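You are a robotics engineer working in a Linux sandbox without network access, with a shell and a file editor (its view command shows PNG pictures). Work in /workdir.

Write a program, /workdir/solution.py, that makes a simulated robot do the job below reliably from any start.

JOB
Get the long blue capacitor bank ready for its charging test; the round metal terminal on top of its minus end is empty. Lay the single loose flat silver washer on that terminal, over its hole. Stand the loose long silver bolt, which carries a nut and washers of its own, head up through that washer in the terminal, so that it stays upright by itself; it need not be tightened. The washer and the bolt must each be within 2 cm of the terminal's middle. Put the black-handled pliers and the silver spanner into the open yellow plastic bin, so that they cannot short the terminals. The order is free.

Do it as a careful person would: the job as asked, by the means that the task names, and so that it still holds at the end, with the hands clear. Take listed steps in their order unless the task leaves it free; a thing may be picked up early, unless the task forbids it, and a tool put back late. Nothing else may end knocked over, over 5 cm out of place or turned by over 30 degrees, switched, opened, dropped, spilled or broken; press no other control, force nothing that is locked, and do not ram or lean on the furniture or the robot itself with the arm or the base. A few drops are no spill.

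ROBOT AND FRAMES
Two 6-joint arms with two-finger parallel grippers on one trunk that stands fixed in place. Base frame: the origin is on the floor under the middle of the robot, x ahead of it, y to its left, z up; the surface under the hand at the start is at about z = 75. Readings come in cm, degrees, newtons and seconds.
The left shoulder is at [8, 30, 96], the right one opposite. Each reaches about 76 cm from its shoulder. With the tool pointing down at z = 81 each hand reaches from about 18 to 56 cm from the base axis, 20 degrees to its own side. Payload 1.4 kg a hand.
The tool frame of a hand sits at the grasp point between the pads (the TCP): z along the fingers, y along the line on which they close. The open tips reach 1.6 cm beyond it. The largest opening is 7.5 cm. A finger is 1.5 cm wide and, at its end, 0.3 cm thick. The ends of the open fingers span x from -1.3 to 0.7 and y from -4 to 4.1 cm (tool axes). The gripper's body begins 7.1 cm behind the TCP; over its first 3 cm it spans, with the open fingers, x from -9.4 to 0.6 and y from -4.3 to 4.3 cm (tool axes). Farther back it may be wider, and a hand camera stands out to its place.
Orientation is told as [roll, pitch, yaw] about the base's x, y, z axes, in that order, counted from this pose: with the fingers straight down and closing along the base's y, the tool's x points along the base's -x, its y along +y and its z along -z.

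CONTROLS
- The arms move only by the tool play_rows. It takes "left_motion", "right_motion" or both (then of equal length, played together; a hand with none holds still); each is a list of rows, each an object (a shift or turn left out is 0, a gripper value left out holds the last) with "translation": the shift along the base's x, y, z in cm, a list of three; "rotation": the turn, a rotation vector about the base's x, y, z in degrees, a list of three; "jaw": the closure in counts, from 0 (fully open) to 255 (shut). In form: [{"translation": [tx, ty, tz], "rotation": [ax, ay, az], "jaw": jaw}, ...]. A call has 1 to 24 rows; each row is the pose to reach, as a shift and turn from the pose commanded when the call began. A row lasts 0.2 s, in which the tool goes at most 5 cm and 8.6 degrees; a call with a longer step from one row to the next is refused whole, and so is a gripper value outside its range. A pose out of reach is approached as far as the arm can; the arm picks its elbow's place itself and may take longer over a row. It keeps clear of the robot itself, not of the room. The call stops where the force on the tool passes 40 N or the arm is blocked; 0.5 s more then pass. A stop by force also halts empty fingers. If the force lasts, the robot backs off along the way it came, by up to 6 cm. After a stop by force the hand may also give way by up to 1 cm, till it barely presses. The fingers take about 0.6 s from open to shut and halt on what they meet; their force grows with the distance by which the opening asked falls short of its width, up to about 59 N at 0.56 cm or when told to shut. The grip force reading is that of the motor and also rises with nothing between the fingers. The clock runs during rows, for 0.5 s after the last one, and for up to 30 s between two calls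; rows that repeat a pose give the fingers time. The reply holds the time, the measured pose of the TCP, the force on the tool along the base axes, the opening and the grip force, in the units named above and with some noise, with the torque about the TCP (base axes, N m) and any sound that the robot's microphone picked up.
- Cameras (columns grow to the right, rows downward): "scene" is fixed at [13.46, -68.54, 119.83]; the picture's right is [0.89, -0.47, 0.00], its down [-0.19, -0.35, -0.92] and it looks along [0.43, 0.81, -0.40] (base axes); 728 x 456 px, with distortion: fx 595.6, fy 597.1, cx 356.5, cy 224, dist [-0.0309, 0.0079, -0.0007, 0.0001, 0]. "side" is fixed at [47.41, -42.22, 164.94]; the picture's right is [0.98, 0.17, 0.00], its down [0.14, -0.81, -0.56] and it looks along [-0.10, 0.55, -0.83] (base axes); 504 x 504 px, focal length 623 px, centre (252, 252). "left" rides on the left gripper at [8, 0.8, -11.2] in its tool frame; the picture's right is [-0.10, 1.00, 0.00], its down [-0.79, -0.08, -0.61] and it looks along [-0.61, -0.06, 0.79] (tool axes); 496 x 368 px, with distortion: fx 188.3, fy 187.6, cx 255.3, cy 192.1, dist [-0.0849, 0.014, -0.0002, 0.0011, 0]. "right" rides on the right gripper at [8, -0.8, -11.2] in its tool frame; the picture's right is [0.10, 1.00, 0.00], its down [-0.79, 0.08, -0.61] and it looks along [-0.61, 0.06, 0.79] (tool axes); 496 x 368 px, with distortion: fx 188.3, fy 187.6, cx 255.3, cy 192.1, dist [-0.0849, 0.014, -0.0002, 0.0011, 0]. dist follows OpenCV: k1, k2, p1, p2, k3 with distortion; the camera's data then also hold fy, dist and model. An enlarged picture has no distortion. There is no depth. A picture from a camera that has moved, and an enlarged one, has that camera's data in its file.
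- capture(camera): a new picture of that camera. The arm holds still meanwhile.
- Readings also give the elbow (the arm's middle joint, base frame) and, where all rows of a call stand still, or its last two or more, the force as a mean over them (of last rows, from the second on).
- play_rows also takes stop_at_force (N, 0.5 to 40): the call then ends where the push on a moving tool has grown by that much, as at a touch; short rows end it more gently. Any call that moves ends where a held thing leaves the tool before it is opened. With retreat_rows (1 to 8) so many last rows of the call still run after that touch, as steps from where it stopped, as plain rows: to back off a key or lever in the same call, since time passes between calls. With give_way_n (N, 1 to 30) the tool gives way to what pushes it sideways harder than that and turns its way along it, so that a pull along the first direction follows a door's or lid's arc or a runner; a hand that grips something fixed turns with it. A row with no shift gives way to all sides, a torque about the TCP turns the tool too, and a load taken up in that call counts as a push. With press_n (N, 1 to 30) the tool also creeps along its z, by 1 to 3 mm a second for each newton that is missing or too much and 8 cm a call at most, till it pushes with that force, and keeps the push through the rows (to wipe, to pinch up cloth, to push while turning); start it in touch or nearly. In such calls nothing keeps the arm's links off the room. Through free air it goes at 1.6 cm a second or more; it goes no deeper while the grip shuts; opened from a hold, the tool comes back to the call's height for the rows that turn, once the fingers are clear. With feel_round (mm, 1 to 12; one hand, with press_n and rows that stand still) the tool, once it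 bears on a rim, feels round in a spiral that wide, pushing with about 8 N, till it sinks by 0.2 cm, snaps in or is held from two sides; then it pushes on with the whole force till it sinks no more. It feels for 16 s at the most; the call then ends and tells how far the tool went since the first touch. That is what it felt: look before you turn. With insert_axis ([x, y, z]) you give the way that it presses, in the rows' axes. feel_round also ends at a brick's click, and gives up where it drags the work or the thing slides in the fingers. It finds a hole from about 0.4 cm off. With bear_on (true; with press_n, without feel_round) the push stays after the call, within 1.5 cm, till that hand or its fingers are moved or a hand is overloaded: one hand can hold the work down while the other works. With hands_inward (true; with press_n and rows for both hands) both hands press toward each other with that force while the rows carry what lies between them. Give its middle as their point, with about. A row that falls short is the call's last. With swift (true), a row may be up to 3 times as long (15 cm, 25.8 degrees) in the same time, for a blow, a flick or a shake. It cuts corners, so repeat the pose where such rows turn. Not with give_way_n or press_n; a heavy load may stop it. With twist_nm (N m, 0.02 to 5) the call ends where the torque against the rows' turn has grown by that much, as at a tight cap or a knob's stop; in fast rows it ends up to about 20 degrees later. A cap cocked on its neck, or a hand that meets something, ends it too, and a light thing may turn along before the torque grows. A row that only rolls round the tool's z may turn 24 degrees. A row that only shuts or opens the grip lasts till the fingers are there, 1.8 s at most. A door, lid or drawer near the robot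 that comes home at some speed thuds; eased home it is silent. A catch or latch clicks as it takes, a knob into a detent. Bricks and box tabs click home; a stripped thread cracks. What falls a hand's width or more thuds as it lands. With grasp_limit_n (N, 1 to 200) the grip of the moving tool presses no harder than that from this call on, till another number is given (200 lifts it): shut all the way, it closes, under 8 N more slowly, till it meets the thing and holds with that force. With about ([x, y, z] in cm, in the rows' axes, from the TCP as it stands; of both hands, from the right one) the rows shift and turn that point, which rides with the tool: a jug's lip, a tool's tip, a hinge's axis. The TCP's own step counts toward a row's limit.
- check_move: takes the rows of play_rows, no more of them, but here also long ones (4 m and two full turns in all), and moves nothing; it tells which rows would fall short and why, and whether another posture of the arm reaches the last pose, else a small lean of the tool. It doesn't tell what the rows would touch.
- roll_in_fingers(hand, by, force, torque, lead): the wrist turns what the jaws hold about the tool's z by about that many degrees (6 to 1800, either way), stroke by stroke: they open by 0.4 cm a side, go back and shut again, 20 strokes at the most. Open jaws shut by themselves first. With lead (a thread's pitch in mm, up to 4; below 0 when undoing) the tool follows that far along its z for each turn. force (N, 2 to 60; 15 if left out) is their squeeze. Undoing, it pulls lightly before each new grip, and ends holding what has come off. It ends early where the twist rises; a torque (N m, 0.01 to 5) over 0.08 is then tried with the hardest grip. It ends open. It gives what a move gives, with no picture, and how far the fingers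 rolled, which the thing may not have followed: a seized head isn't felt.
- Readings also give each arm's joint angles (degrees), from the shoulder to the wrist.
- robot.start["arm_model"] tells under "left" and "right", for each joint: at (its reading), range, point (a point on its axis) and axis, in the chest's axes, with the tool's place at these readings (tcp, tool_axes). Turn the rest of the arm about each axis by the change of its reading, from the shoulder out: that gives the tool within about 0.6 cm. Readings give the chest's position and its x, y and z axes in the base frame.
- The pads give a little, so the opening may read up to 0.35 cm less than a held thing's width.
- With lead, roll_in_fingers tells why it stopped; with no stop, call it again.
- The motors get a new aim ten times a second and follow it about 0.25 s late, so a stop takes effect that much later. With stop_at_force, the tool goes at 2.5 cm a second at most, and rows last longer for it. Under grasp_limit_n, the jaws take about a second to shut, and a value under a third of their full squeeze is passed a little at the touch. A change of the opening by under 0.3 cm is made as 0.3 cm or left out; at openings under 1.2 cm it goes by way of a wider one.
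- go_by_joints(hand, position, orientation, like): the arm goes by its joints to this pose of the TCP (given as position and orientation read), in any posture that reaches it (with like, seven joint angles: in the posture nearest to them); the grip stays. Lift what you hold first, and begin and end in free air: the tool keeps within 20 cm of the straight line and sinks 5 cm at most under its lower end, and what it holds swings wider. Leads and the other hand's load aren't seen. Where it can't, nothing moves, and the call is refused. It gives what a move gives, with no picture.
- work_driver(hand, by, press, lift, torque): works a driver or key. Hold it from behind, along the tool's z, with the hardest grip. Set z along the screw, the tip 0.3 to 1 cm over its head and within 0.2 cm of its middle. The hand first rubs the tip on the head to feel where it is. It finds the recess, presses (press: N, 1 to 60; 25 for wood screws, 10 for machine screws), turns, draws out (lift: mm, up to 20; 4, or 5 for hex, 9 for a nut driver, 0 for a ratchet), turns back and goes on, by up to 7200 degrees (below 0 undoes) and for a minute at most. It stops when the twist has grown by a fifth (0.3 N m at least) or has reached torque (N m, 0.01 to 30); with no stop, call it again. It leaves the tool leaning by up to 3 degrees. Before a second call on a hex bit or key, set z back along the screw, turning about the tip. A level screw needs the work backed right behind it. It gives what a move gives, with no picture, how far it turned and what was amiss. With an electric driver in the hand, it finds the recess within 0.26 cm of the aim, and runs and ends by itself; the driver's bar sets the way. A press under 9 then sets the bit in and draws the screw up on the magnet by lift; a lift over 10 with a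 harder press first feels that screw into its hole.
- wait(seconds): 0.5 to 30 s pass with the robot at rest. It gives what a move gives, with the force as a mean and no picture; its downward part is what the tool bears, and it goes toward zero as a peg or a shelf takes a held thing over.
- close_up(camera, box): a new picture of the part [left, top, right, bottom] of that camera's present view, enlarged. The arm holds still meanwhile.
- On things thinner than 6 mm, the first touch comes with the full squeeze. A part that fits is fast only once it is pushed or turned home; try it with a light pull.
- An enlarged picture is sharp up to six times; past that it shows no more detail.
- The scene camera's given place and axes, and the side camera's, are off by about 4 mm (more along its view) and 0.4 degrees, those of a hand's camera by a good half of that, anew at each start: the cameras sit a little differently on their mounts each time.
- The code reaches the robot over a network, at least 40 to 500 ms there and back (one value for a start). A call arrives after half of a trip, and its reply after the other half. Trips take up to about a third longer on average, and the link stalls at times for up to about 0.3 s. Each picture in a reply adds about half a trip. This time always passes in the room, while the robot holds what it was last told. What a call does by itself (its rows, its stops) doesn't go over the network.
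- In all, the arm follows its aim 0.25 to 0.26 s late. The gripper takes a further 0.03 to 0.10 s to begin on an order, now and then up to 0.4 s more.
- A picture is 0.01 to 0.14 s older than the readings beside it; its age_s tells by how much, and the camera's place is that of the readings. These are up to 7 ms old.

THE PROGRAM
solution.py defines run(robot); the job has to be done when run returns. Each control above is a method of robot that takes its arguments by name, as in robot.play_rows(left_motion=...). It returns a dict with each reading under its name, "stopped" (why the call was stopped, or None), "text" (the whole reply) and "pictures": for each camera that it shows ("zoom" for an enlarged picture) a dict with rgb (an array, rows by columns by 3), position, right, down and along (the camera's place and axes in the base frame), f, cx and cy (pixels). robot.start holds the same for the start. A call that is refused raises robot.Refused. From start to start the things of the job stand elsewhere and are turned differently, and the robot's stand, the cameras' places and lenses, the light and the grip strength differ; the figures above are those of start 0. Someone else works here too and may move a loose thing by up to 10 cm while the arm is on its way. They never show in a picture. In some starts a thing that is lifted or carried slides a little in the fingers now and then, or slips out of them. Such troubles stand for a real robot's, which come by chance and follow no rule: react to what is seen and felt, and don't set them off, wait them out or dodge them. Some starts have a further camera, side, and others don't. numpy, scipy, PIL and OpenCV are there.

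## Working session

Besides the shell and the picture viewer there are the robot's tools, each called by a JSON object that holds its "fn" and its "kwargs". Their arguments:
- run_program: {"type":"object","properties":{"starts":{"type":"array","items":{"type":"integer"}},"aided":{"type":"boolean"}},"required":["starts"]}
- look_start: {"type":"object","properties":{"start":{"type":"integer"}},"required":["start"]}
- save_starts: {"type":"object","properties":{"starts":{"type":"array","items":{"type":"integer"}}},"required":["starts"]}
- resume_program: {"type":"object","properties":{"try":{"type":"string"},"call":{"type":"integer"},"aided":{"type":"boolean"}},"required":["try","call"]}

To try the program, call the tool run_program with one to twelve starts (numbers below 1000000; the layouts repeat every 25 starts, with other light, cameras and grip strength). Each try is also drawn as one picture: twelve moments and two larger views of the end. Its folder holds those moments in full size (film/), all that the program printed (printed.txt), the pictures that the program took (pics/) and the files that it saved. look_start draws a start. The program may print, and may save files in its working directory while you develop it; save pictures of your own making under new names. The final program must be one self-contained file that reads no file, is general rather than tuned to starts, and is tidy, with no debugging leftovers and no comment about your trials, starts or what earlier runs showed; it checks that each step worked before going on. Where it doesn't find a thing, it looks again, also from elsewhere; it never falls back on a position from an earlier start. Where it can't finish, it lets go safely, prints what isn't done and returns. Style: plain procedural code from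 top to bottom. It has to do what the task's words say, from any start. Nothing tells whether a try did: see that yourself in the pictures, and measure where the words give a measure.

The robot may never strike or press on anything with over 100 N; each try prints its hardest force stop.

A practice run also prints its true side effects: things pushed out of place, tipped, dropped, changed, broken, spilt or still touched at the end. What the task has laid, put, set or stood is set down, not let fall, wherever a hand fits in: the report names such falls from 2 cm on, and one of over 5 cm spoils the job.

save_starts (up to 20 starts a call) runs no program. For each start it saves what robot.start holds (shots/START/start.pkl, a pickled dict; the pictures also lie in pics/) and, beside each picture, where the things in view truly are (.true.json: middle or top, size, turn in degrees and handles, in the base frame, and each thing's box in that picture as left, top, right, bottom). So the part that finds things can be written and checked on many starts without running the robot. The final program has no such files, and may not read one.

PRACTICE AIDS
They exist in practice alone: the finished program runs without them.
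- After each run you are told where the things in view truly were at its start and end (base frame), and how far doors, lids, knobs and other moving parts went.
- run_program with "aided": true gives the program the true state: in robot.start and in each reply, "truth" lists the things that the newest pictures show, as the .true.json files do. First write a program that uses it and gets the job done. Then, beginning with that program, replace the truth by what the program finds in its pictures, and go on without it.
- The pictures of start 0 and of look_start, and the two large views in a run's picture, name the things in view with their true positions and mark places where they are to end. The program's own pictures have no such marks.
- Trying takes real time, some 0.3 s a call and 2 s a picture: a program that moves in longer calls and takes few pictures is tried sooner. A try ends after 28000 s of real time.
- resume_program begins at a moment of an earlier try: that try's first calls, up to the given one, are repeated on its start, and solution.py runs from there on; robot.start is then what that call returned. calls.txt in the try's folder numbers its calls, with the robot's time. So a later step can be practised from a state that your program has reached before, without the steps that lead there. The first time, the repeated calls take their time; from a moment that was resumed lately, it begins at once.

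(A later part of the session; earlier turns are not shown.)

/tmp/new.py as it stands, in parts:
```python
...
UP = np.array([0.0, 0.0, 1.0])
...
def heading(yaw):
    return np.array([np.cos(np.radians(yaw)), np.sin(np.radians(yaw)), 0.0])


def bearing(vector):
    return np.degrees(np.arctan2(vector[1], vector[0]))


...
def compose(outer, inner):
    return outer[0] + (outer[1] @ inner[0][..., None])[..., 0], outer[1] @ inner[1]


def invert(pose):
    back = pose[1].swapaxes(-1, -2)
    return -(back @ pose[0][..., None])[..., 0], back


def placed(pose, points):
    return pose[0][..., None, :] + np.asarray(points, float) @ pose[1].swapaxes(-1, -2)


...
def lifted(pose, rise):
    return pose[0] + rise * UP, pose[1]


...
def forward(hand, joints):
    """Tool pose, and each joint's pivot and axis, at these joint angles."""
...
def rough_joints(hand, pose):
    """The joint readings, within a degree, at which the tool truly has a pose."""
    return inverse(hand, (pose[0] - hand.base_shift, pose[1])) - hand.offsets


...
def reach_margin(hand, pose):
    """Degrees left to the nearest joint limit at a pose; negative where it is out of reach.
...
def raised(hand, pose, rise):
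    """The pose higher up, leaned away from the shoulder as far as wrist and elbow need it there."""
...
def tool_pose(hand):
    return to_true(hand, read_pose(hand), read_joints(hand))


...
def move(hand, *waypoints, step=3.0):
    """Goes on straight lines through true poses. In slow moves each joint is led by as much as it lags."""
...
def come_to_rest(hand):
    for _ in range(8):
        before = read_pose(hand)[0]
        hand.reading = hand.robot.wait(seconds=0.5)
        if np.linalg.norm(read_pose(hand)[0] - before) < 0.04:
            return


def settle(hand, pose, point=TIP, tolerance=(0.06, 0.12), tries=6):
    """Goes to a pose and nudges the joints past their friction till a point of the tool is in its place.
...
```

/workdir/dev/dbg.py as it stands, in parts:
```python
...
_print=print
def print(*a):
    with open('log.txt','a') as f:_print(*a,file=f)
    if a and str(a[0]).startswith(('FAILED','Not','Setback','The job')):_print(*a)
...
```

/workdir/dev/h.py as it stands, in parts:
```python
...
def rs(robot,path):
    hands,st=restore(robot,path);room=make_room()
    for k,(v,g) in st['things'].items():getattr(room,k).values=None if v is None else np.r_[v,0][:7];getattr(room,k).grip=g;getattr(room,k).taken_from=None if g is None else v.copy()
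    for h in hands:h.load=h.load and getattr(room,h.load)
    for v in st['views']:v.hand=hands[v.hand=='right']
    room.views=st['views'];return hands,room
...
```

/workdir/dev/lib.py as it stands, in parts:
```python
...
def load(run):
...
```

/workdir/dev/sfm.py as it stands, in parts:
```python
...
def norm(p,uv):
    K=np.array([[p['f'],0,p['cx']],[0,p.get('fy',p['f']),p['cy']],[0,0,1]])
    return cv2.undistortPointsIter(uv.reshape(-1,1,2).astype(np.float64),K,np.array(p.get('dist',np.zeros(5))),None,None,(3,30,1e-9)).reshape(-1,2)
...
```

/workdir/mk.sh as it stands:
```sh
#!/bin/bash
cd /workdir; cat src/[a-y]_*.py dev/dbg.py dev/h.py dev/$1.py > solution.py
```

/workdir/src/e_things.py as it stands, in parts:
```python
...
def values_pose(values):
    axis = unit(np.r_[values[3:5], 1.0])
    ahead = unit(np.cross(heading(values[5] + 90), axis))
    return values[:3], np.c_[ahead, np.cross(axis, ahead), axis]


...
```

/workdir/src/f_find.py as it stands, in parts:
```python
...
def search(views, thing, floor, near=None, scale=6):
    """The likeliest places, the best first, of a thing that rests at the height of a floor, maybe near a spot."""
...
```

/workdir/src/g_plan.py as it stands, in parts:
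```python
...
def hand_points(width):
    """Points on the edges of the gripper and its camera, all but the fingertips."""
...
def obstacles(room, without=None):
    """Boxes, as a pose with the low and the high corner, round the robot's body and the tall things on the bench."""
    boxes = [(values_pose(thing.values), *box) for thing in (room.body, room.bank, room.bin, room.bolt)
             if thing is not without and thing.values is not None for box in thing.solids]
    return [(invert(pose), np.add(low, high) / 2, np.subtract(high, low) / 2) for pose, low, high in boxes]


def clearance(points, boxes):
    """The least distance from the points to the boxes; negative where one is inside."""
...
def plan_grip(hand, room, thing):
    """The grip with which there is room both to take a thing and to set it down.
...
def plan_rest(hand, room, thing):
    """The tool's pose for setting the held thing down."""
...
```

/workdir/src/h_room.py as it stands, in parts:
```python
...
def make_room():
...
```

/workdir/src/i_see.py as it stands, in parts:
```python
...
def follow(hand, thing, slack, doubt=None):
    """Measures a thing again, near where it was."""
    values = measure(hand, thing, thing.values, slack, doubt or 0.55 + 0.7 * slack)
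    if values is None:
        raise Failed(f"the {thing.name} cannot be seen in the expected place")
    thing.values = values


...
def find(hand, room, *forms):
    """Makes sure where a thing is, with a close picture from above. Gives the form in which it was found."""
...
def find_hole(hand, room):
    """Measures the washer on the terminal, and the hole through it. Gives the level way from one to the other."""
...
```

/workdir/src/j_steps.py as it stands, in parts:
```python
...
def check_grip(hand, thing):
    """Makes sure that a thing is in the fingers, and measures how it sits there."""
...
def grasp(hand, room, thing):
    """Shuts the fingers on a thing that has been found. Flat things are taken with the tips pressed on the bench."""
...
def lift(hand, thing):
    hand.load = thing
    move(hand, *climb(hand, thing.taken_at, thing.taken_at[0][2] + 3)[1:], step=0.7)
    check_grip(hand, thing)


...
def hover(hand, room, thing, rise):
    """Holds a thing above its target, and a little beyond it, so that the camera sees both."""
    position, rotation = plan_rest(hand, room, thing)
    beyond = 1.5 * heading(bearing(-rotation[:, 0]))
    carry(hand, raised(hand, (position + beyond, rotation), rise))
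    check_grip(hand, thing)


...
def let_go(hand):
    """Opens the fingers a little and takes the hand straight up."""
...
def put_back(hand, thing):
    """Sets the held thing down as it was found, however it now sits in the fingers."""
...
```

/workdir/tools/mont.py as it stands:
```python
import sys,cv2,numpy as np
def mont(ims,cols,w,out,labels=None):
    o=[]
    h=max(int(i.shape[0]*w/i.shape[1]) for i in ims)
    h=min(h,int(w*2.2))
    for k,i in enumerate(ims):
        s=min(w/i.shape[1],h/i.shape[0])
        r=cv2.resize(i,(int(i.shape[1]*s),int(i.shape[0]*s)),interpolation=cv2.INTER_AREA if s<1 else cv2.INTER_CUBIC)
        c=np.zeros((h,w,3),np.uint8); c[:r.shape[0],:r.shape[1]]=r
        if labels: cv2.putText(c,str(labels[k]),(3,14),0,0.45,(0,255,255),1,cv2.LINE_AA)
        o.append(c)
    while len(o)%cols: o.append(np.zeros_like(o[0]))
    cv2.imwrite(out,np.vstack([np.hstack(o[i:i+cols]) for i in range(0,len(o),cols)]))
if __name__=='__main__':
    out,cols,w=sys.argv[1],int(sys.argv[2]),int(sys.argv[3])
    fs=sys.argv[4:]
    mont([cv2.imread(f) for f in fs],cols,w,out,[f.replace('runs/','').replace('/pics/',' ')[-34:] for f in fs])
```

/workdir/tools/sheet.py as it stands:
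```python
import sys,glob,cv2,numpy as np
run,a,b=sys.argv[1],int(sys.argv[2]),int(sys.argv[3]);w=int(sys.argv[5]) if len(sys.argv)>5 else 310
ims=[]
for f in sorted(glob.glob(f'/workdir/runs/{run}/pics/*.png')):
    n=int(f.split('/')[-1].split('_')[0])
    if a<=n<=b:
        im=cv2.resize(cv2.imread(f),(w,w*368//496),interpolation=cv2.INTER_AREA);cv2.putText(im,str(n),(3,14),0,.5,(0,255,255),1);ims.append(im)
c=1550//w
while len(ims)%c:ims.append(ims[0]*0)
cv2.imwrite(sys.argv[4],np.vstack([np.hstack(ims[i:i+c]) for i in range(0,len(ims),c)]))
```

View /tmp/a.png

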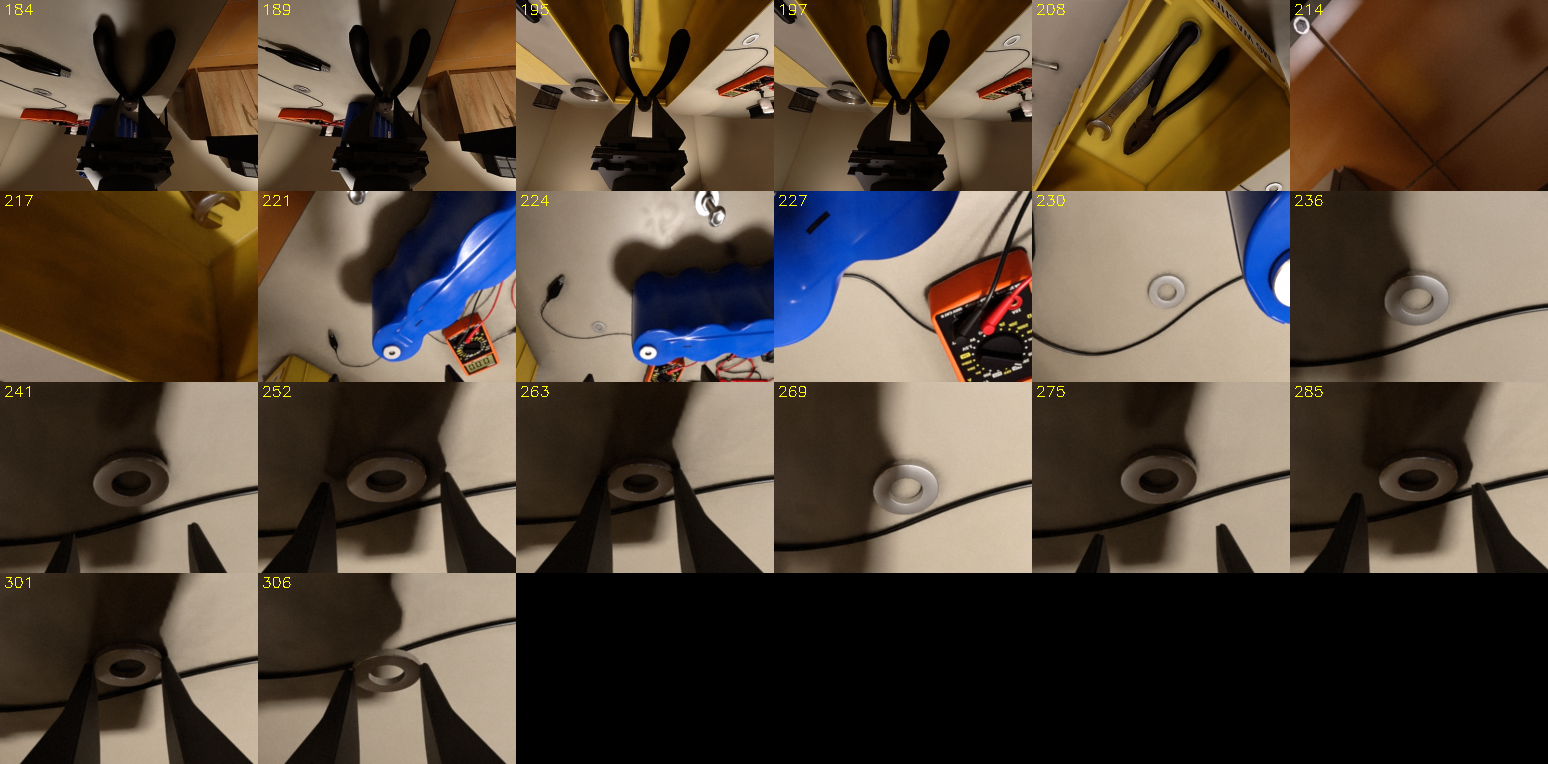

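View /workdir/runs/049_start103/film.png

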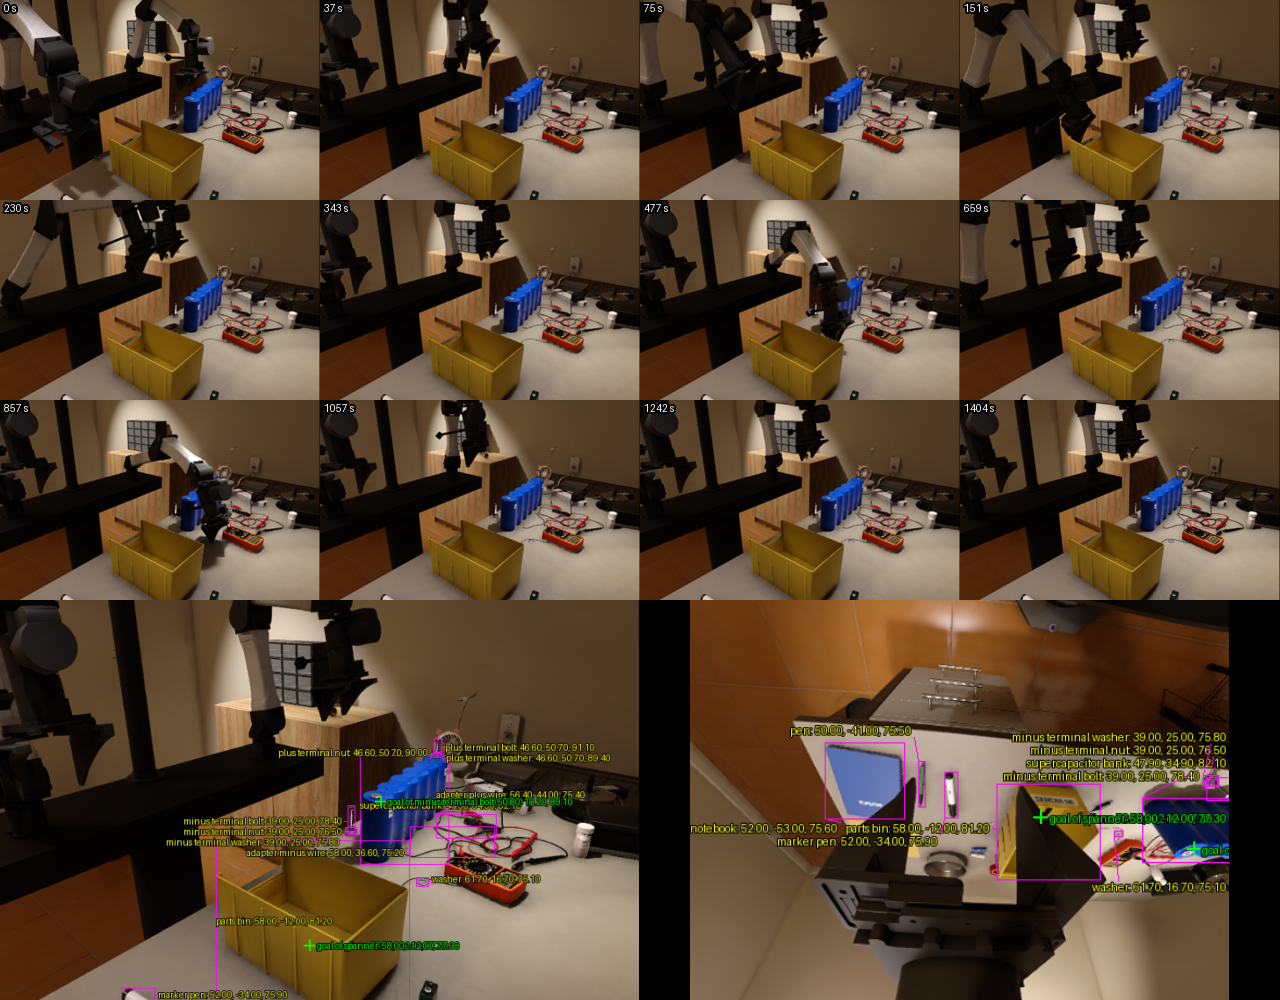

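```bash
cd /workdir && cat dev/lib.py | head -30; python - <<'EOF'
import pickle,numpy as np
np.set_printoptions(precision=2,suppress=True,linewidth=200)
L=pickle.load(open('/workdir/runs/049_start106/log.pkl','rb'))
for v in L['views']:
    if 255<v.call<302:
        t={x['name']:x for x in v.truth}
        w,b=t.get('washer'),t.get('minus terminal bolt')
        print(v.call,v.tag,'W',w and (w['centre'],w['tilt']),'B',b and (b['centre'],b['tilt']),'tcp',v.tool[0])
print(b)
EOF
sed -n '/checkpoint washer/,$p' runs/037_start19/log.txt | cut -c1-170 | grep -E 'held|seat|settle|HOLDS' | sed -n 4,16p
```

```text
import sys,pickle,glob,os
sys.path.insert(0,'/workdir/tools')
from mont import mont
src=''.join(open(f).read() for f in sorted(glob.glob('/workdir/src/[a-y]_*.py')))
exec(compile(src,'SRC','exec'))
open('/tmp/SRC.py','w').write(src)
np.set_printoptions(precision=2,suppress=True,linewidth=200)
def load(run):
    d=pickle.load(open(f'/workdir/runs/{run}/log.pkl','rb'))
    d['T']={t['name']:t for t in (d.get('truth') or [])}
    if run[:3] in('007','008'):
        for v in d['views']: v.centre=v.centre-0.5
    hs={}
    for v in d['views']:
        if v.hand is not None: v.hand=hs.setdefault(v.hand.name,v.hand)
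    d['hands']=hs
    return d
RUNS=['007_start1','007_start5','007_start6','008_start3','008_start8','008_start11','008_start14','008_start17']
def tagged(d,tag): return [v for v in d['views'] if v.tag==tag]

def show(ims,cols,w,labels=None,out='/workdir/pics/m.png'):
    ims=[np.ascontiguousarray(i[...,::-1] if i.ndim==3 else np.dstack([i]*3)) for i in ims]
    mont(ims,cols,w,out,labels)
def bright(v,g=0.55): return (255*(v.rgb/255.)**g).astype(np.uint8)
def dots(im,px,col=(255,0,0),r=1):
    for p in np.reshape(px,(-1,2)):
        if abs(p).max()<5000: cv2.circle(im,(int(round(p[0]*16)),int(round(p[1]*16))),int(r*16),col,-1,cv2.LINE_AA,4)
    return im
def cal(r): return pickle.load(open(f'/tmp/{r}.pkl','rb'))
260 bolt W ([40.8, 8.4, 89.4], 0) B ([29.0, 15.0, 78.4], 1) tcp [28.99 14.59 81.71]
264 bolt W ([40.8, 8.4, 89.4], 0) B ([28.9, 15.0, 81.2], 1) tcp [28.96 14.6  84.58]
268 bolt W ([40.8, 8.4, 89.4], 0) B ([41.8, 7.8, 95.6], 1) tcp [42.08  7.94 98.79]
270 seat W ([40.8, 8.4, 89.4], 0) B ([41.8, 7.8, 95.6], 1) tcp [42.07  7.95 98.77]
278 bolt W ([41.4, 8.1, 89.4], 0) B ([40.9, 8.3, 92.7], 6) tcp [40.93  8.47 95.88]
282 bolt W ([41.4, 8.1, 89.4], 0) B ([42.2, 8.2, 95.6], 4) tcp [42.32  8.48 98.8 ]
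284 seat W ([41.4, 8.1, 89.4], 0) B ([42.1, 8.2, 95.6], 3) tcp [42.31  8.48 98.78]
292 bolt W ([41.4, 8.1, 89.4], 0) B ([41.4, 8.3, 92.9], 1) tcp [41.53  8.33 96.15]
298 bolt W ([41.4, 8.2, 89.4], 0) B ([42.5, 7.1, 95.4], 4) tcp [42.66  7.31 98.54]
300 seat W ([41.4, 8.2, 89.4], 0) B ([42.5, 7.1, 95.4], 4) tcp [42.67  7.31 98.54]
{'name': 'minus terminal bolt', 'centre': [42.5, 7.1, 95.4], 'size': [1.8, 1.8, 6.8], 'yaw': -49.0, 'tilt': 4, 'foot_top_z': [91.9, 98.8]}
  271 bolt held 0.63 0.62 [28.79 24.81 75.11  0.03  0.01 -0.    0.  ] w 1.62 in [ 0.9  -0.06  6.75] [29.0, 25.0, 78.4] 0
  275 bolt held 0.61 0.61 [28.66 24.89 78.02  0.04  0.01  0.05  0.  ] w 1.62 in [ 0.92 -0.05  6.73] [28.9, 25.0, 81.3] 1
  279 bolt held 0.61 0.62 [42.26 18.22 92.    0.   -0.   67.44  0.  ] w 1.62 in [ 0.94 -0.05  6.68] [42.1, 18.2, 95.4] 1
  281 seat 0.56 0.40 [40.96 18.4  89.54] [-0.02 -0.03] [40.9, 18.4, 89.4]
     settle 7 [ 0.06 -0.03  0.25]
  292 bolt held 0.57 0.58 [41.46 18.26 89.32 -0.07  0.02 68.09  0.  ] w 1.62 in [ 0.5  -0.07  6.72] [41.1, 18.3, 92.7] 5
  296 bolt held 0.58 0.58 [42.43 18.15 91.7  -0.   -0.   65.06  0.  ] w 1.62 in [ 0.51 -0.11  6.77] [42.2, 18.0, 95.1] 1
  298 seat 0.56 0.35 [41.27 18.37 89.57] [-0.31  0.07] [41.2, 18.3, 89.4]
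     settle 6 [-0.   -0.03  0.  ]
  308 bolt held 0.55 0.55 [41.   18.42 89.23  0.01  0.   63.54  0.  ] w 1.62 in [ 0.61 -0.11  6.81] [40.9, 18.4, 92.7] 0
  314 bolt held 0.56 0.55 [40.94 18.38 89.28  0.02  0.01  4.42  0.  ] w 1.62 in [ 0.56 -0.02  6.73] [40.8, 18.4, 92.6] 0
HOLDS True [-0.04 -0.01 -0.09] [ 0.01 -0.06 -0.04]
     settle 1 [-0.04  0.08 -0.14]
```

```bash
cd /workdir && python - <<'EOF'
import glob,re,numpy as np
for f in sorted(glob.glob('runs/0[34]*/log.txt')):
    L=open(f).read().split('\n');p=None;out=[]
    for i,l in enumerate(L):
        m=re.match(r'  plan \[(.*)\]',l)
        if m:
            v=np.array(m[1].split(),float)
            if len(v)==11:p=v[2]
        if l.startswith('GRIP'):
            x,y,z=np.array(l[6:-1].split(),float);s,c=np.sin(np.radians(p)),np.cos(np.radians(p))
            d,h=-x*c+z*s,-x*s-z*c
            later=[]
            for k in L[i+1:i+8]:
                if k.startswith('GRIP') or 'washer ok' in k:break
                if 'left the tool' in k:later.append('DROP');break
                m=re.search(r'washer held.*w ([\d.]+) in \[(.*?)\]',k)
                if m:
                    q=np.array(m[2].split(),float);later.append('(%.2f %.2f)'%(q[0]-.48,q[2]-1.6))
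            out.append('p%.0f x%.2f z%.2f d%.2f h%.2f w%s %s'%(p,x,z,d,h,re.search(r' w ([\d.]+)',L[i-1])[1],' '.join(later)))
    if out:print(f[5:-8],' | '.join(out))
EOF
```

```text
Traceback (most recent call last):
  File "<stdin>", line 10, in <module>
ValueError: could not convert string to float: '[-0.39'
```

```bash
cd /workdir && cat > /tmp/grips.py <<'EOF'
import glob,re,numpy as np,sys
for f in sorted(glob.glob('/workdir/runs/'+sys.argv[1]+'*/log.txt')):
    L=open(f).read().split('\n');p=None;out=[]
    for i,l in enumerate(L):
        m=re.match(r'  plan \[(.*)\]',l)
        if m:
            v=np.array(m[1].split(),float)
            if len(v)==11:p=v[2]
        if l.startswith('GRIP') and p is not None:
            x,y,z=np.array(re.findall(r'\[(.*?)\]',l)[0].split(),float);s,c=np.sin(np.radians(p)),np.cos(np.radians(p))
            d,h=-x*c+z*s,-x*s-z*c
            later=[]
            for k in L[i+1:i+8]:
                if k.startswith('GRIP') or 'washer ok' in k:break
                if 'left the tool' in k:later.append('DROP');break
                m=re.search(r'washer held.*w ([\d.]+) in \[(.*?)\]',k)
                if m:
                    q=np.array(m[2].split(),float);later.append('(%.2f %.2f)'%(q[0]-.48,q[2]-1.6))
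            w=re.search(r' w ([\d.]+)',L[i-1])
            out.append('p%.0f x%.2f z%.2f d%.2f h%.2f w%s %s'%(p,x,z,d,h,w and w[1],' '.join(later)))
    if out:print(f[14:-8],' | '.join(out))
EOF
python /tmp/grips.py '0[34]'
```

```text
033_start7 p20 x-0.39 z-0.10 d0.33 h0.23 w2.26  | p20 x-0.33 z-0.11 d0.27 h0.21 w2.26  | p20 x-0.53 z-0.05 d0.48 h0.23 w2.26  | p20 x-0.45 z-0.06 d0.40 h0.21 w2.26  | p20 x-0.43 z-0.08 d0.38 h0.22 w2.26 
034_start10 p14 x-0.31 z-0.22 d0.25 h0.29 w2.28  | p14 x-0.45 z-0.14 d0.40 h0.25 w2.28  | p13 x-0.13 z-0.28 d0.06 h0.30 w2.31 
034_start12 p10 x-0.32 z-0.28 d0.27 h0.33 w2.3 
034_start13 p11 x-0.47 z-0.18 d0.43 h0.26 w2.27 
034_start2 p21 x-0.20 z-0.21 d0.11 h0.27 w2.27 
034_start4 p19 x-0.18 z-0.17 d0.11 h0.22 w2.28 
034_start9 p11 x-0.57 z-0.12 d0.54 h0.23 w2.27  | p11 x-0.37 z-0.20 d0.33 h0.27 w2.27 
036_start11 p11 x-0.49 z-0.15 d0.45 h0.24 w2.27 (-0.51 -0.15) (-0.56 -0.01)
036_start14 p14 x-0.41 z-0.17 d0.36 h0.27 w2.28 (-0.44 -0.14) (-0.48 -0.04)
036_start15 p16 x-0.26 z-0.18 d0.20 h0.25 w2.28 (-0.32 -0.15) (-0.30 -0.15)
036_start16 p10 x-0.11 z-0.24 d0.07 h0.26 w2.3 (-0.17 -0.19) (-0.14 -0.19)
036_start18 p14 x-0.35 z-0.19 d0.29 h0.27 w2.27 (-0.33 -0.18) (-0.42 -0.07)
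036_start9 p11 x-0.08 z-0.27 d0.03 h0.28 w2.3 (-0.05 -0.30) (-0.16 -0.15)
037_start19 p10 x-0.19 z-0.34 d0.13 h0.37 w2.3 (-0.18 -0.32) (-0.24 -0.23)
037_start20 p22 x-0.52 z-0.00 d0.48 h0.19 w2.26  | p23 x-0.44 z-0.11 d0.36 h0.27 w2.26 (-0.51 0.01) (-0.54 0.06)
037_start21 p10 x-0.27 z-0.26 d0.22 h0.30 w2.29 (-0.28 -0.21) (-0.32 -0.17)
037_start22 p10 x-0.11 z-0.32 d0.05 h0.33 w2.31 (-0.07 -0.37) (-0.13 -0.35)
037_start23 p14 x-0.43 z-0.18 d0.38 h0.28 w2.29 (-0.42 -0.15) (-0.48 0.00)
037_start24 p10 x-0.47 z-0.23 d0.42 h0.31 w2.27 (-0.52 -0.19) (-0.48 -0.19)
049_start103 p25 x-0.48 z0.05 d0.46 h0.16 w2.26  | p27 x-0.22 z-0.06 d0.17 h0.15 w2.26 (-0.25 -0.12) DROP
049_start106 p13 x-0.42 z-0.23 d0.36 h0.32 w2.29 (-0.44 -0.25) (-0.49 -0.08) | p12 x-0.19 z-0.30 d0.12 h0.33 w2.27 (-0.23 -0.19) (-0.24 -0.15)
049_start107 p20 x-0.24 z-0.21 d0.15 h0.28 w2.29 (-0.23 -0.22) DROP | p27 x-0.40 z0.21 d0.45 h-0.01 w2.21 
```

```bash
cd /workdir && cat > /tmp/p1.py <<'EOF'
exec(open('/workdir/dev/lib.py').read())
def state(path):
    hands,st,_=pickle.load(open(path,'rb'));room=make_room()
    for k,(v,g) in st['things'].items():getattr(room,k).values=None if v is None else np.r_[v,0][:7]
    return hands,room
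if __name__=='__main__':
    hands,room=state('/workdir/runs/049_start103/pliers.pkl');h=hands[0];w=room.washer
    w.values=np.r_[61.6,16.7,75.25,0,0,0,0]
    g,_=plan_grip(h,room,w);pose=compose(values_pose(w.values),g)
    print(room.bank.values)
    for r in (0,1.8,5,8,11,14,17,20,24):
        p=raised(h,pose,r);P=placed(p,hand_points(3.3))
        print(r,'pitch %.0f'%np.degrees(np.arccos(-p[1][2,2])),'clear %.1f'%clearance(P,obstacles(room,w)),'margin %.1f'%reach_margin(h,p),'cam',compose(p,h.camera)[0],'pivots',forward(h,rough_joints(h,p))[2][2:].ravel())
EOF
python /tmp/p1.py
```

```text
[ 49.15  35.09  75.     0.     0.   276.     0.  ]
0 pitch 29 clear 1.1 margin 5.0 cam [49.01 13.96 82.99] pivots [ 32.13  22.51 103.98  56.05  15.65  99.82  62.01  13.94  94.18  59.8   15.6   89.65]
1.8 pitch 29 clear 1.1 margin 4.5 cam [49.01 13.96 84.79] pivots [ 31.96  22.56 104.54  56.05  15.65 101.62  62.01  13.94  95.98  59.8   15.6   91.45]
5 pitch 29 clear 1.3 margin 2.8 cam [49.01 13.96 87.99] pivots [ 31.79  22.61 105.04  56.04  15.65 104.82  62.    13.94  99.18  59.79  15.6   94.65]
8 pitch 30 clear 2.3 margin 2.1 cam [48.91 13.98 90.8 ] pivots [ 31.45  22.7  105.96  55.64  15.76 107.69  61.69  14.02 102.16  59.56  15.66  97.59]
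11 pitch 32 clear 4.6 margin 2.5 cam [48.72 14.03 93.4 ] pivots [ 30.76  22.89 107.55  54.85  15.97 110.42  61.09  14.18 105.12  59.11  15.77 100.46]
14 pitch 34 clear 6.3 margin 2.1 cam [48.55 14.07 96.  ] pivots [ 30.21  23.04 108.66  54.08  16.18 113.12  60.49  14.33 108.05  58.67  15.88 103.32]
17 pitch 36 clear 8.0 margin 2.1 cam [48.35 14.12 98.49] pivots [ 29.54  23.22 109.86  53.12  16.43 115.71  59.74  14.52 110.93  58.13  16.02 106.11]
20 pitch 39 clear 10.2 margin 2.3 cam [ 48.14  14.17 100.86] pivots [ 28.72  23.45 111.16  52.    16.73 118.16  58.85  14.75 113.75  57.48  16.19 108.83]
24 pitch 43 clear 13.5 margin 2.6 cam [ 47.89  14.23 103.91] pivots [ 27.56  23.76 112.74  50.38  17.16 121.23  57.54  15.08 117.39  56.55  16.42 112.36]
```

```bash
cd /workdir && cat dev/k5.py; cat > dev/s1.py <<'EOF'
RES=eval(open('/workdir/dev/res.txt').read())
def go(robot):
    CAP[0]=3000
    hands,room=rs(robot,RES['ck']);hand=hands[0];bolt=room.bolt
    find(hand,room,bolt);grasp(hand,room,bolt);lift(hand,bolt)
    for k in range(RES['n']):
        gap=RES['gaps'][k%len(RES['gaps'])]
        hover(hand,room,bolt,2.4);way=find_hole(hand,room);g0=invert(bolt.grip)[0];w0=room.washer.values[:2].copy()
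        pose=plan_rest(hand,room,bolt);r=pose[1];F=np.c_[heading(bearing(r[:,0])),heading(bearing(r[:,1])),UP];T=room.terminal.values[:3]
        tipnow=lambda g:(compose(tool_pose(hand),(g,np.eye(3)))[0]-T)@F
        n=CALLS[0];settle(hand,lifted(pose,gap),g0);n=CALLS[0]-n;come_to_rest(hand);a=tipnow(g0)
        move(hand,lifted(pose,-0.1),step=0.2);come_to_rest(hand);b=tipnow(g0)
        check_grip(hand,bolt);c=(bolt.values[:3]-T)@F
        _print('gap',gap,'n',n,'way %.2f'%np.linalg.norm(way),'above',a,'down',b,'seen',c,'tilt %.3f'%np.hypot(*bolt.values[3:5]),'slid',(invert(bolt.grip)[0]-g0)[[0,2]])
        move(hand,lifted(pose,1.2),step=0.4)
        if np.linalg.norm(way)>0.5:break
EOF
echo "dict(ck='/workdir/runs/049_start106/washer.pkl',n=14,gaps=[0.55,0.9])" > dev/res.txt; ./mk.sh s1
```

```text
RES=eval(open('/workdir/dev/res.txt').read())
def go(robot):
    CAP[0]=4000
    hands,room=rs(robot,RES['ck']);bolt=room.bolt;h=hands[0]
    W=np.array(RES['washer'],float)
    room.clear_spot.values=np.r_[W+(-14.2,.1),75,0,0,0,0];room.washer.taken_from=np.r_[W,75.25,0,0,0,0]
    bolt.taken_from=None
    find(h,room,bolt);home=bolt.values.copy()
    for a in RES['dirs']:
        print('The job: topple',a,CALLS[0])
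        try:
            find(h,room,bolt)
            rests,target=bolt.rests,bolt.target
            bolt.target=SimpleNamespace(values=np.r_[home[:3],0,0,0,0],floor=0.);bolt.stroke=0
            try:
                grasp(h,room,bolt);lift(h,bolt)
                pose=plan_rest(h,room,bolt)
            finally:bolt.target=target;bolt.stroke=60
            bolt.taken_from=pose_values(compose(pose,invert(bolt.grip)),0)
            carry(h,raised(h,pose,3));bolt.taken_at=pose
            bolt.taken_from[3:5]=0.2*heading(a)[:2];bolt.taken_from[2]+=.4
            put_back(h,bolt);let_go(h);bolt.values=home.copy();park(h)
        except Failed as e:
            print('FAILED topple',e);withdraw(h)
        robot.wait(seconds=3)
        ok=persist(find_upright,bolt,hands,room)
        t=truth(robot,'minus terminal bolt');print('The job: upright',ok,CALLS[0],t['centre'],t['tilt'])
        if not ok:return
    print('The job',persist(stand_bolt,room.bolt,hands,room))
def run(robot):
    robot=Counted(robot);ROBOT[0]=robot
    try:go(robot)
    finally:save(robot)
```

{"fn": "resume_program", "kwargs": {"try": "049_start106", "call": 233, "aided": true}}

```text
start 106: the program crashed; ended at 683 s after 111 calls; force stops 0; side effects: minus bolt is still touched; picture: runs/050_start106/film.png
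truly, at the start (base frame, cm): washer middle [48.0, 0.0, 75.1], turned -90.0 degrees; supercapacitor bank middle [38.5, 24.9, 82.1], turned -82.0 degrees; minus terminal bolt middle [29.0, 15.0, 78.4], turned -90.0 degrees; pliers middle [33.8, 0.1, 75.6], turned 81.0 degrees; parts bin middle [51.8, -19.4, 81.2], turned 81.0 degrees; spanner middle [30.0, -29.9, 75.4], turned -75.0 degrees; plus terminal washer middle [36.3, 40.6, 89.4], slid to -0.0 (shut 0.0, open 2.7); plus terminal nut middle [36.3, 40.6, 90.0], turned to 90.0 degrees (shut 0.0, open 7862.0); plus terminal bolt middle [36.3, 40.6, 91.1], turned -82.0 degrees; glass fuse middle [52.0, -33.5, 75.3], turned -65.0 degrees; marker pen middle [42.0, -44.0, 75.9], turned 7.0 degrees; minus terminal nut middle [29.0, 15.0, 76.5], turned to 90.0 degrees (shut 0.0, open 12470.0); minus terminal washer middle [29.0, 15.0, 75.8], slid to -0.02 (shut 0.0, open 4.3); adapter plus wire middle [46.4, 34.0, 75.4]; ceramic fuse middle [56.0, -34.7, 75.3], turned -105.0 degrees; adapter minus wire middle [48.0, 26.6, 75.2]
truly, at the end (base frame, cm): washer middle [41.4, 7.9, 89.4], turned -93.0 degrees; supercapacitor bank middle [38.4, 24.9, 82.1], turned -82.0 degrees; minus terminal bolt middle [41.5, 7.2, 95.5], turned -72.0 degrees; pliers middle [51.7, -21.2, 76.3], turned -6.0 degrees; parts bin middle [51.8, -19.4, 81.2], turned 81.0 degrees; spanner middle [52.5, -17.3, 75.8], turned -18.0 degrees; minus terminal nut middle [41.6, 7.2, 93.6], turned to 90.0 degrees (shut 0.0, open 12470.0); minus spring washer middle [41.6, 7.2, 93.2], slid to 0.03 (shut 0.0, open 4.4); minus terminal washer middle [41.6, 7.1, 92.9], slid to -0.02 (shut 0.0, open 4.3); unmarked bare wire end middle [43.9, 15.4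, 75.1], turned -90.0 degrees; black banana plug middle [55.1, 13.2, 78.3], turned -97.0 degrees; red banana plug middle [55.4, 15.1, 78.3], turned -97.0 degrees; black alligator clip middle [40.9, -5.7, 75.6], turned 138.0 degrees; black alligator clip lever middle [40.2, -6.0, 75.6], turned to -0.0 degrees (shut 0.0, open 38.0); black clip lead middle [53.7, 4.3, 75.2]; multimeter range dial middle [59.4, 13.7, 78.4], turned to 54.0 degrees (shut 0.0, open 180.0)
truly, parts that move: plus terminal washer slides from 0 (shut) to 27 (open) mm: -0 at the start, -0 to -0 on the way, -0 at the end; plus terminal nut turns from 0 (shut) to 7862 (open) degrees: 90 at the start, 90 to 90 on the way, 90 at the end; minus terminal nut turns from 0 (shut) to 12470 (open) degrees: 90 at the start, 90 to 90 on the way, 90 at the end; minus terminal washer slides from 0 (shut) to 43 (open) mm: -0.2 at the start, -0.2 to -0.2 on the way, -0.2 at the end; black alligator clip lever turns from 0 (shut) to 38 (open) degrees: -0 at the start, -0 to -0 on the way, -0 at the end; pliers handle turns from 0 (shut) to 34 (open) degrees: 5 at the start, -0 to 5 on the way, 0 at the end; multimeter range dial turns from 0 (shut) to 180 (open) degrees: 54 at the start, 54 to 54 on the way, 54 at the end; minus spring washer slides from 0 (shut) to 44 (open) mm: 0.3 at the start, 0.3 to 0.3 on the way, 0.3 at the end
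gap 0.55 n 7 way 0.04 above [0.04 0.   0.31] down [-0.14 -0.06 -0.07] seen [ 0.02 -0.09 -0.03] tilt 0.018 slid [ 0.15 -0.06]
gap 0.9 n 6 way 0.04 above [0.03 0.04 0.84] down [-0.16 -0.04 -0.14] seen [ 0.09 -0.09 -0.05] tilt 0.016 slid [ 0.23 -0.14]
gap 0.55 n 7 way 0.07 above [0.19 0.05 0.34] down [-0.12 -0.08 -0.08] seen [ 0.09 -0.11 -0.02] tilt 0.016 slid [ 0.2 -0.1]
gap 0.9 n 3 way 0.05 above [ 0.05 -0.02  0.79] down [-0.02 -0.03 -0.08] seen [-1.02 -0.19 -0.15] tilt 0.150 slid [-0.96  0.28]
Traceback (most recent call last):
  File "solution.py", line 1544, in run
    try:go(robot)
        ~~^^^^^^^
  File "solution.py", line 1607, in go
    hover(hand,room,bolt,2.4);way=find_hole(hand,room);g0=invert(bolt.grip)[0];w0=room.washer.values[:2].copy()
                                  ~~~~~~~~~^^^^^^^^^^^
  File "solution.py", line 1584, in find_hole
    try:return _find_hole(hand,room)
               ~~~~~~~~~~^^^^^^^^^^^
  File "solution.py", line 1165, in find_hole
    raise Failed("the terminal's hole is not to be seen through the washer")
<run_path>.Failed: the terminal's hole is not to be seen through the washer
```

```bash
cd /workdir; grep checkpoint runs/049_start106/log.txt runs/037_start24/log.txt runs/037_start20/log.txt; cat > dev/s2.py <<'EOF'
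RES=eval(open('/workdir/dev/res.txt').read())
def go(robot):
    CAP[0]=3000
    hands,room=rs(robot,RES['ck']);hand=hands[0];bolt=room.bolt
    find(hand,room,bolt);grasp(hand,room,bolt);lift(hand,bolt)
    for k in range(RES['n']):
        if invert(bolt.grip)[0][0]<0.0:
            put_back(hand,bolt);let_go(hand);find(hand,room,bolt);grasp(hand,room,bolt);lift(hand,bolt)
        hover(hand,room,bolt,2.4);follow(hand,room.terminal,0.4);g0=invert(bolt.grip)[0]
        pose=plan_rest(hand,room,bolt);r=pose[1];F=np.c_[heading(bearing(r[:,0])),heading(bearing(r[:,1])),UP];T=room.terminal.values[:3]
        tipnow=lambda g:(compose(tool_pose(hand),(g,np.eye(3)))[0]-T)@F
        settle(hand,lifted(pose,0.7),g0,tries=4);check_grip(hand,bolt);a=(bolt.values[:3]-T)@F;g1=invert(bolt.grip)[0]
        move(hand,lifted(pose,-0.1),step=0.2);come_to_rest(hand);b=tipnow(g1)
        check_grip(hand,bolt);c=(bolt.values[:3]-T)@F
        _print('t %.0f'%hand.reading['t'],'in',g0[[0,2]],'air slid',(g1-g0)[[0,2]],'above',a,'down',b,'seen',c,'touch slid',(invert(bolt.grip)[0]-g1)[[0,2]])
        move(hand,lifted(pose,1.2),step=0.4)
    put_back(hand,bolt);let_go(hand)
EOF
echo "dict(ck='/workdir/runs/049_start106/pliers.pkl',n=16)" > dev/res.txt; ./mk.sh s2
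```

```text
runs/049_start106/log.txt:checkpoint mapped call 87
runs/049_start106/log.txt:checkpoint spanner call 130
runs/049_start106/log.txt:checkpoint pliers call 174
runs/049_start106/log.txt:checkpoint washer call 233
runs/049_start106/log.txt:checkpoint bolt call 609
runs/037_start24/log.txt:checkpoint mapped call 88
runs/037_start24/log.txt:checkpoint spanner call 135
runs/037_start24/log.txt:checkpoint pliers call 181
runs/037_start24/log.txt:checkpoint washer call 236
runs/037_start24/log.txt:checkpoint bolt call 360
runs/037_start20/log.txt:checkpoint mapped call 85
runs/037_start20/log.txt:checkpoint spanner call 130
runs/037_start20/log.txt:checkpoint pliers call 178
runs/037_start20/log.txt:checkpoint washer call 266
runs/037_start20/log.txt:checkpoint bolt call 401
```

{"fn": "resume_program", "kwargs": {"try": "049_start106", "call": 174, "aided": true}}

```text
start 106: the program ran to its end; ended at 995 s after 374 calls; force stops 0; side effects: none; picture: runs/051_start106/film.png
truly, at the start (base frame, cm): washer middle [48.0, 0.0, 75.1], turned -90.0 degrees; supercapacitor bank middle [38.5, 24.9, 82.1], turned -82.0 degrees; minus terminal bolt middle [29.0, 15.0, 78.4], turned -90.0 degrees; pliers middle [33.8, 0.1, 75.6], turned 81.0 degrees; parts bin middle [51.8, -19.4, 81.2], turned 81.0 degrees; spanner middle [30.0, -29.9, 75.4], turned -75.0 degrees; plus terminal washer middle [36.3, 40.6, 89.4], slid to -0.0 (shut 0.0, open 2.7); plus terminal nut middle [36.3, 40.6, 90.0], turned to 90.0 degrees (shut 0.0, open 7862.0); plus terminal bolt middle [36.3, 40.6, 91.1], turned -82.0 degrees; glass fuse middle [52.0, -33.5, 75.3], turned -65.0 degrees; marker pen middle [42.0, -44.0, 75.9], turned 7.0 degrees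; minus terminal nut middle [29.0, 15.0, 76.5], turned to 90.0 degrees (shut 0.0, open 12470.0); minus terminal washer middle [29.0, 15.0, 75.8], slid to -0.02 (shut 0.0, open 4.3); adapter plus wire middle [46.4, 34.0, 75.4]; ceramic fuse middle [56.0, -34.7, 75.3], turned -105.0 degrees; adapter minus wire middle [48.0, 26.6, 75.2]
truly, at the end (base frame, cm): washer middle [48.0, 0.0, 75.1], turned -90.0 degrees; supercapacitor bank middle [38.4, 24.9, 82.1], turned -82.0 degrees; minus terminal bolt middle [28.8, 14.8, 78.4], turned -89.0 degrees; pliers middle [51.7, -21.2, 76.3], turned -6.0 degrees; parts bin middle [51.8, -19.4, 81.2], turned 81.0 degrees; spanner middle [52.5, -17.3, 75.8], turned -18.0 degrees; minus terminal nut middle [28.8, 14.8, 76.5], turned to 90.0 degrees (shut 0.0, open 12470.0); minus spring washer middle [28.8, 14.8, 76.1], slid to 0.03 (shut 0.0, open 4.4); minus terminal washer middle [28.8, 14.8, 75.8], slid to -0.02 (shut 0.0, open 4.3); plus terminal bolt middle [36.3, 40.7, 91.1], turned -82.0 degrees; plus terminal nut middle [36.3, 40.7, 90.0], turned to 90.0 degrees (shut 0.0, open 7862.0); plus terminal washer middle [36.3, 40.7, 89.4], slid to -0.0 (shut 0.0, open 2.7); unmarked bare wire end middle [43.9, 15.4, 75.1], turned -90.0 degrees; marker pen middle [42.0, -44.0, 75.9], turned 7.0 degrees; pen middle [40.0, -51.0, 75.5], turned -6.0 degrees; adapter minus wire middle [48.0, 26.6, 75.2]
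truly, parts that move: plus terminal washer slides from 0 (shut) to 27 (open) mm: -0 at the start, -0 to -0 on the way, -0 at the end; plus terminal nut turns from 0 (shut) to 7862 (open) degrees: 90 at the start, 90 to 90 on the way, 90 at the end; minus terminal nut turns from 0 (shut) to 12470 (open) degrees: 90 at the start, 90 to 90 on the way, 90 at the end; minus terminal washer slides from 0 (shut) to 43 (open) mm: -0.2 at the start, -0.2 to -0.2 on the way, -0.2 at the end; black alligator clip lever turns from 0 (shut) to 38 (open) degrees: -0 at the start, -0 to -0 on the way, -0 at the end; pliers handle turns from 0 (shut) to 34 (open) degrees: 5 at the start, -0 to 5 on the way, 0 at the end; multimeter range dial turns from 0 (shut) to 180 (open) degrees: 54 at the start, 54 to 54 on the way, 54 at the end; minus spring washer slides from 0 (shut) to 44 (open) mm: 0.3 at the start, 0.3 to 0.3 on the way, 0.3 at the end
t 472 in [1.13 6.42] air slid [ 0.02 -0.09] above [ 0.01 -0.01  0.71] down [-0.11 -0.06 -0.08] seen [ 0.02 -0.1  -0.07] touch slid [ 0.13 -0.03]
t 504 in [1.14 6.45] air slid [ 0.03 -0.1 ] above [0.1  0.12 0.7 ] down [ 0.13  0.11 -0.18] seen [ 0.14  0.13 -0.1 ] touch slid [-0.   -0.08]
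t 534 in [1.12 6.4 ] air slid [ 0.01 -0.06] above [0.07 0.07 0.72] down [-0.19 -0.01 -0.22] seen [-0.01 -0.07 -0.17] touch slid [ 0.18 -0.08]
t 566 in [1.2  6.37] air slid [ 0.02 -0.06] above [0.17 0.05 0.74] down [ 0.13  0.06 -0.17] seen [ 0.15  0.09 -0.11] touch slid [ 0.01 -0.06]
t 600 in [1.18 6.37] air slid [ 0.05 -0.04] above [0.11 0.05 0.68] down [ 0.09  0.   -0.21] seen [-1.11 -0.2  -0.36] touch slid [-1.15  0.37]
t 626 in [-0.   6.8] air slid [ 0.07 -0.19] above [ 0.04 -0.06  0.85] down [ 0.13 -0.18 -0.17] seen [ 0.21 -0.13  0.05] touch slid [ 0.08 -0.22]
t 660 in [0.01 6.75] air slid [ 0.09 -0.16] above [ 0.11 -0.1   0.92] down [ 0.12 -0.12 -0.2 ] seen [ 0.19 -0.12  0.02] touch slid [ 0.06 -0.23]
t 692 in [0.04 6.67] air slid [ 0.06 -0.06] above [ 0.09 -0.16  0.64] down [-0.07  0.12 -0.28] seen [-0.02  0.02 -0.16] touch slid [ 0.05 -0.13]
t 726 in [-0.06  6.74] air slid [ 0.12 -0.15] above [ 0.17 -0.1   0.67] down [-0.08  0.12 -0.25] seen [-0.02  0.01 -0.22] touch slid [ 0.06 -0.03]
t 758 in [-0.01  6.74] air slid [ 0.08 -0.1 ] above [ 0.05 -0.11  0.7 ] down [ 0.08 -0.19 -0.27] seen [ 0.14 -0.15 -0.11] touch slid [ 0.06 -0.16]
t 790 in [-0.02  6.77] air slid [ 0.09 -0.16] above [ 0.14 -0.16  0.65] down [ 0.1  -0.13 -0.28] seen [ 0.14 -0.15 -0.09] touch slid [ 0.04 -0.19]
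t 825 in [0.   6.77] air slid [ 0.09 -0.13] above [ 0.11 -0.21  0.59] down [-0.1   0.12 -0.27] seen [-0.03  0.   -0.13] touch slid [ 0.07 -0.16]
t 857 in [-0.03  6.77] air slid [ 0.08 -0.13] above [ 0.01 -0.12  0.81] down [ 0.11 -0.18 -0.26] seen [ 0.14 -0.2  -0.05] touch slid [ 0.03 -0.21]
t 888 in [-0.02  6.71] air slid [ 0.06 -0.1 ] above [ 0.14 -0.21  0.59] down [ 0.04 -0.22 -0.27] seen [ 0.13 -0.2  -0.14] touch slid [ 0.08 -0.13]
t 920 in [-0.04  6.71] air slid [ 0.1  -0.15] above [ 0.09 -0.21  0.61] down [ 0.16 -0.2  -0.1 ] seen [ 0.17 -0.19 -0.02] touch slid [ 0.02 -0.09]
t 954 in [0.03 6.73] air slid [-0.   -0.13] above [ 0.14 -0.24  0.82] down [ 0.03 -0.19 -0.24] seen [ 0.13 -0.22 -0.11] touch slid [ 0.1  -0.13]
```

```bash
cd /workdir; sed -i 's/if invert(bolt.grip)\[0\]\[0\]<0.0:/if invert(bolt.grip)[0][0]<0.6:/' dev/s2.py; echo "dict(ck='/workdir/runs/037_start24/pliers.pkl',n=24)" > dev/res.txt; ./mk.sh s2; python tools/sheet.py 051_start106 300 340 /tmp/a.png 380; ls runs/051_start106/pics | grep png | head -30 | tr '\n' ' '
```

```text
215_zoom.png 219_zoom.png 225_zoom.png 231_zoom.png 239_zoom.png 243_zoom.png 247_zoom.png 249_zoom.png 258_zoom.png 264_zoom.png 270_zoom.png 272_zoom.png 280_zoom.png 286_zoom.png 291_zoom.png 293_zoom.png 300_zoom.png 306_zoom.png 311_zoom.png 313_zoom.png 321_zoom.png 327_zoom.png 332_zoom.png 334_zoom.png 342_zoom.png 349_zoom.png 354_zoom.png 356_zoom.png 360_zoom.png 366_zoom.png 
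```

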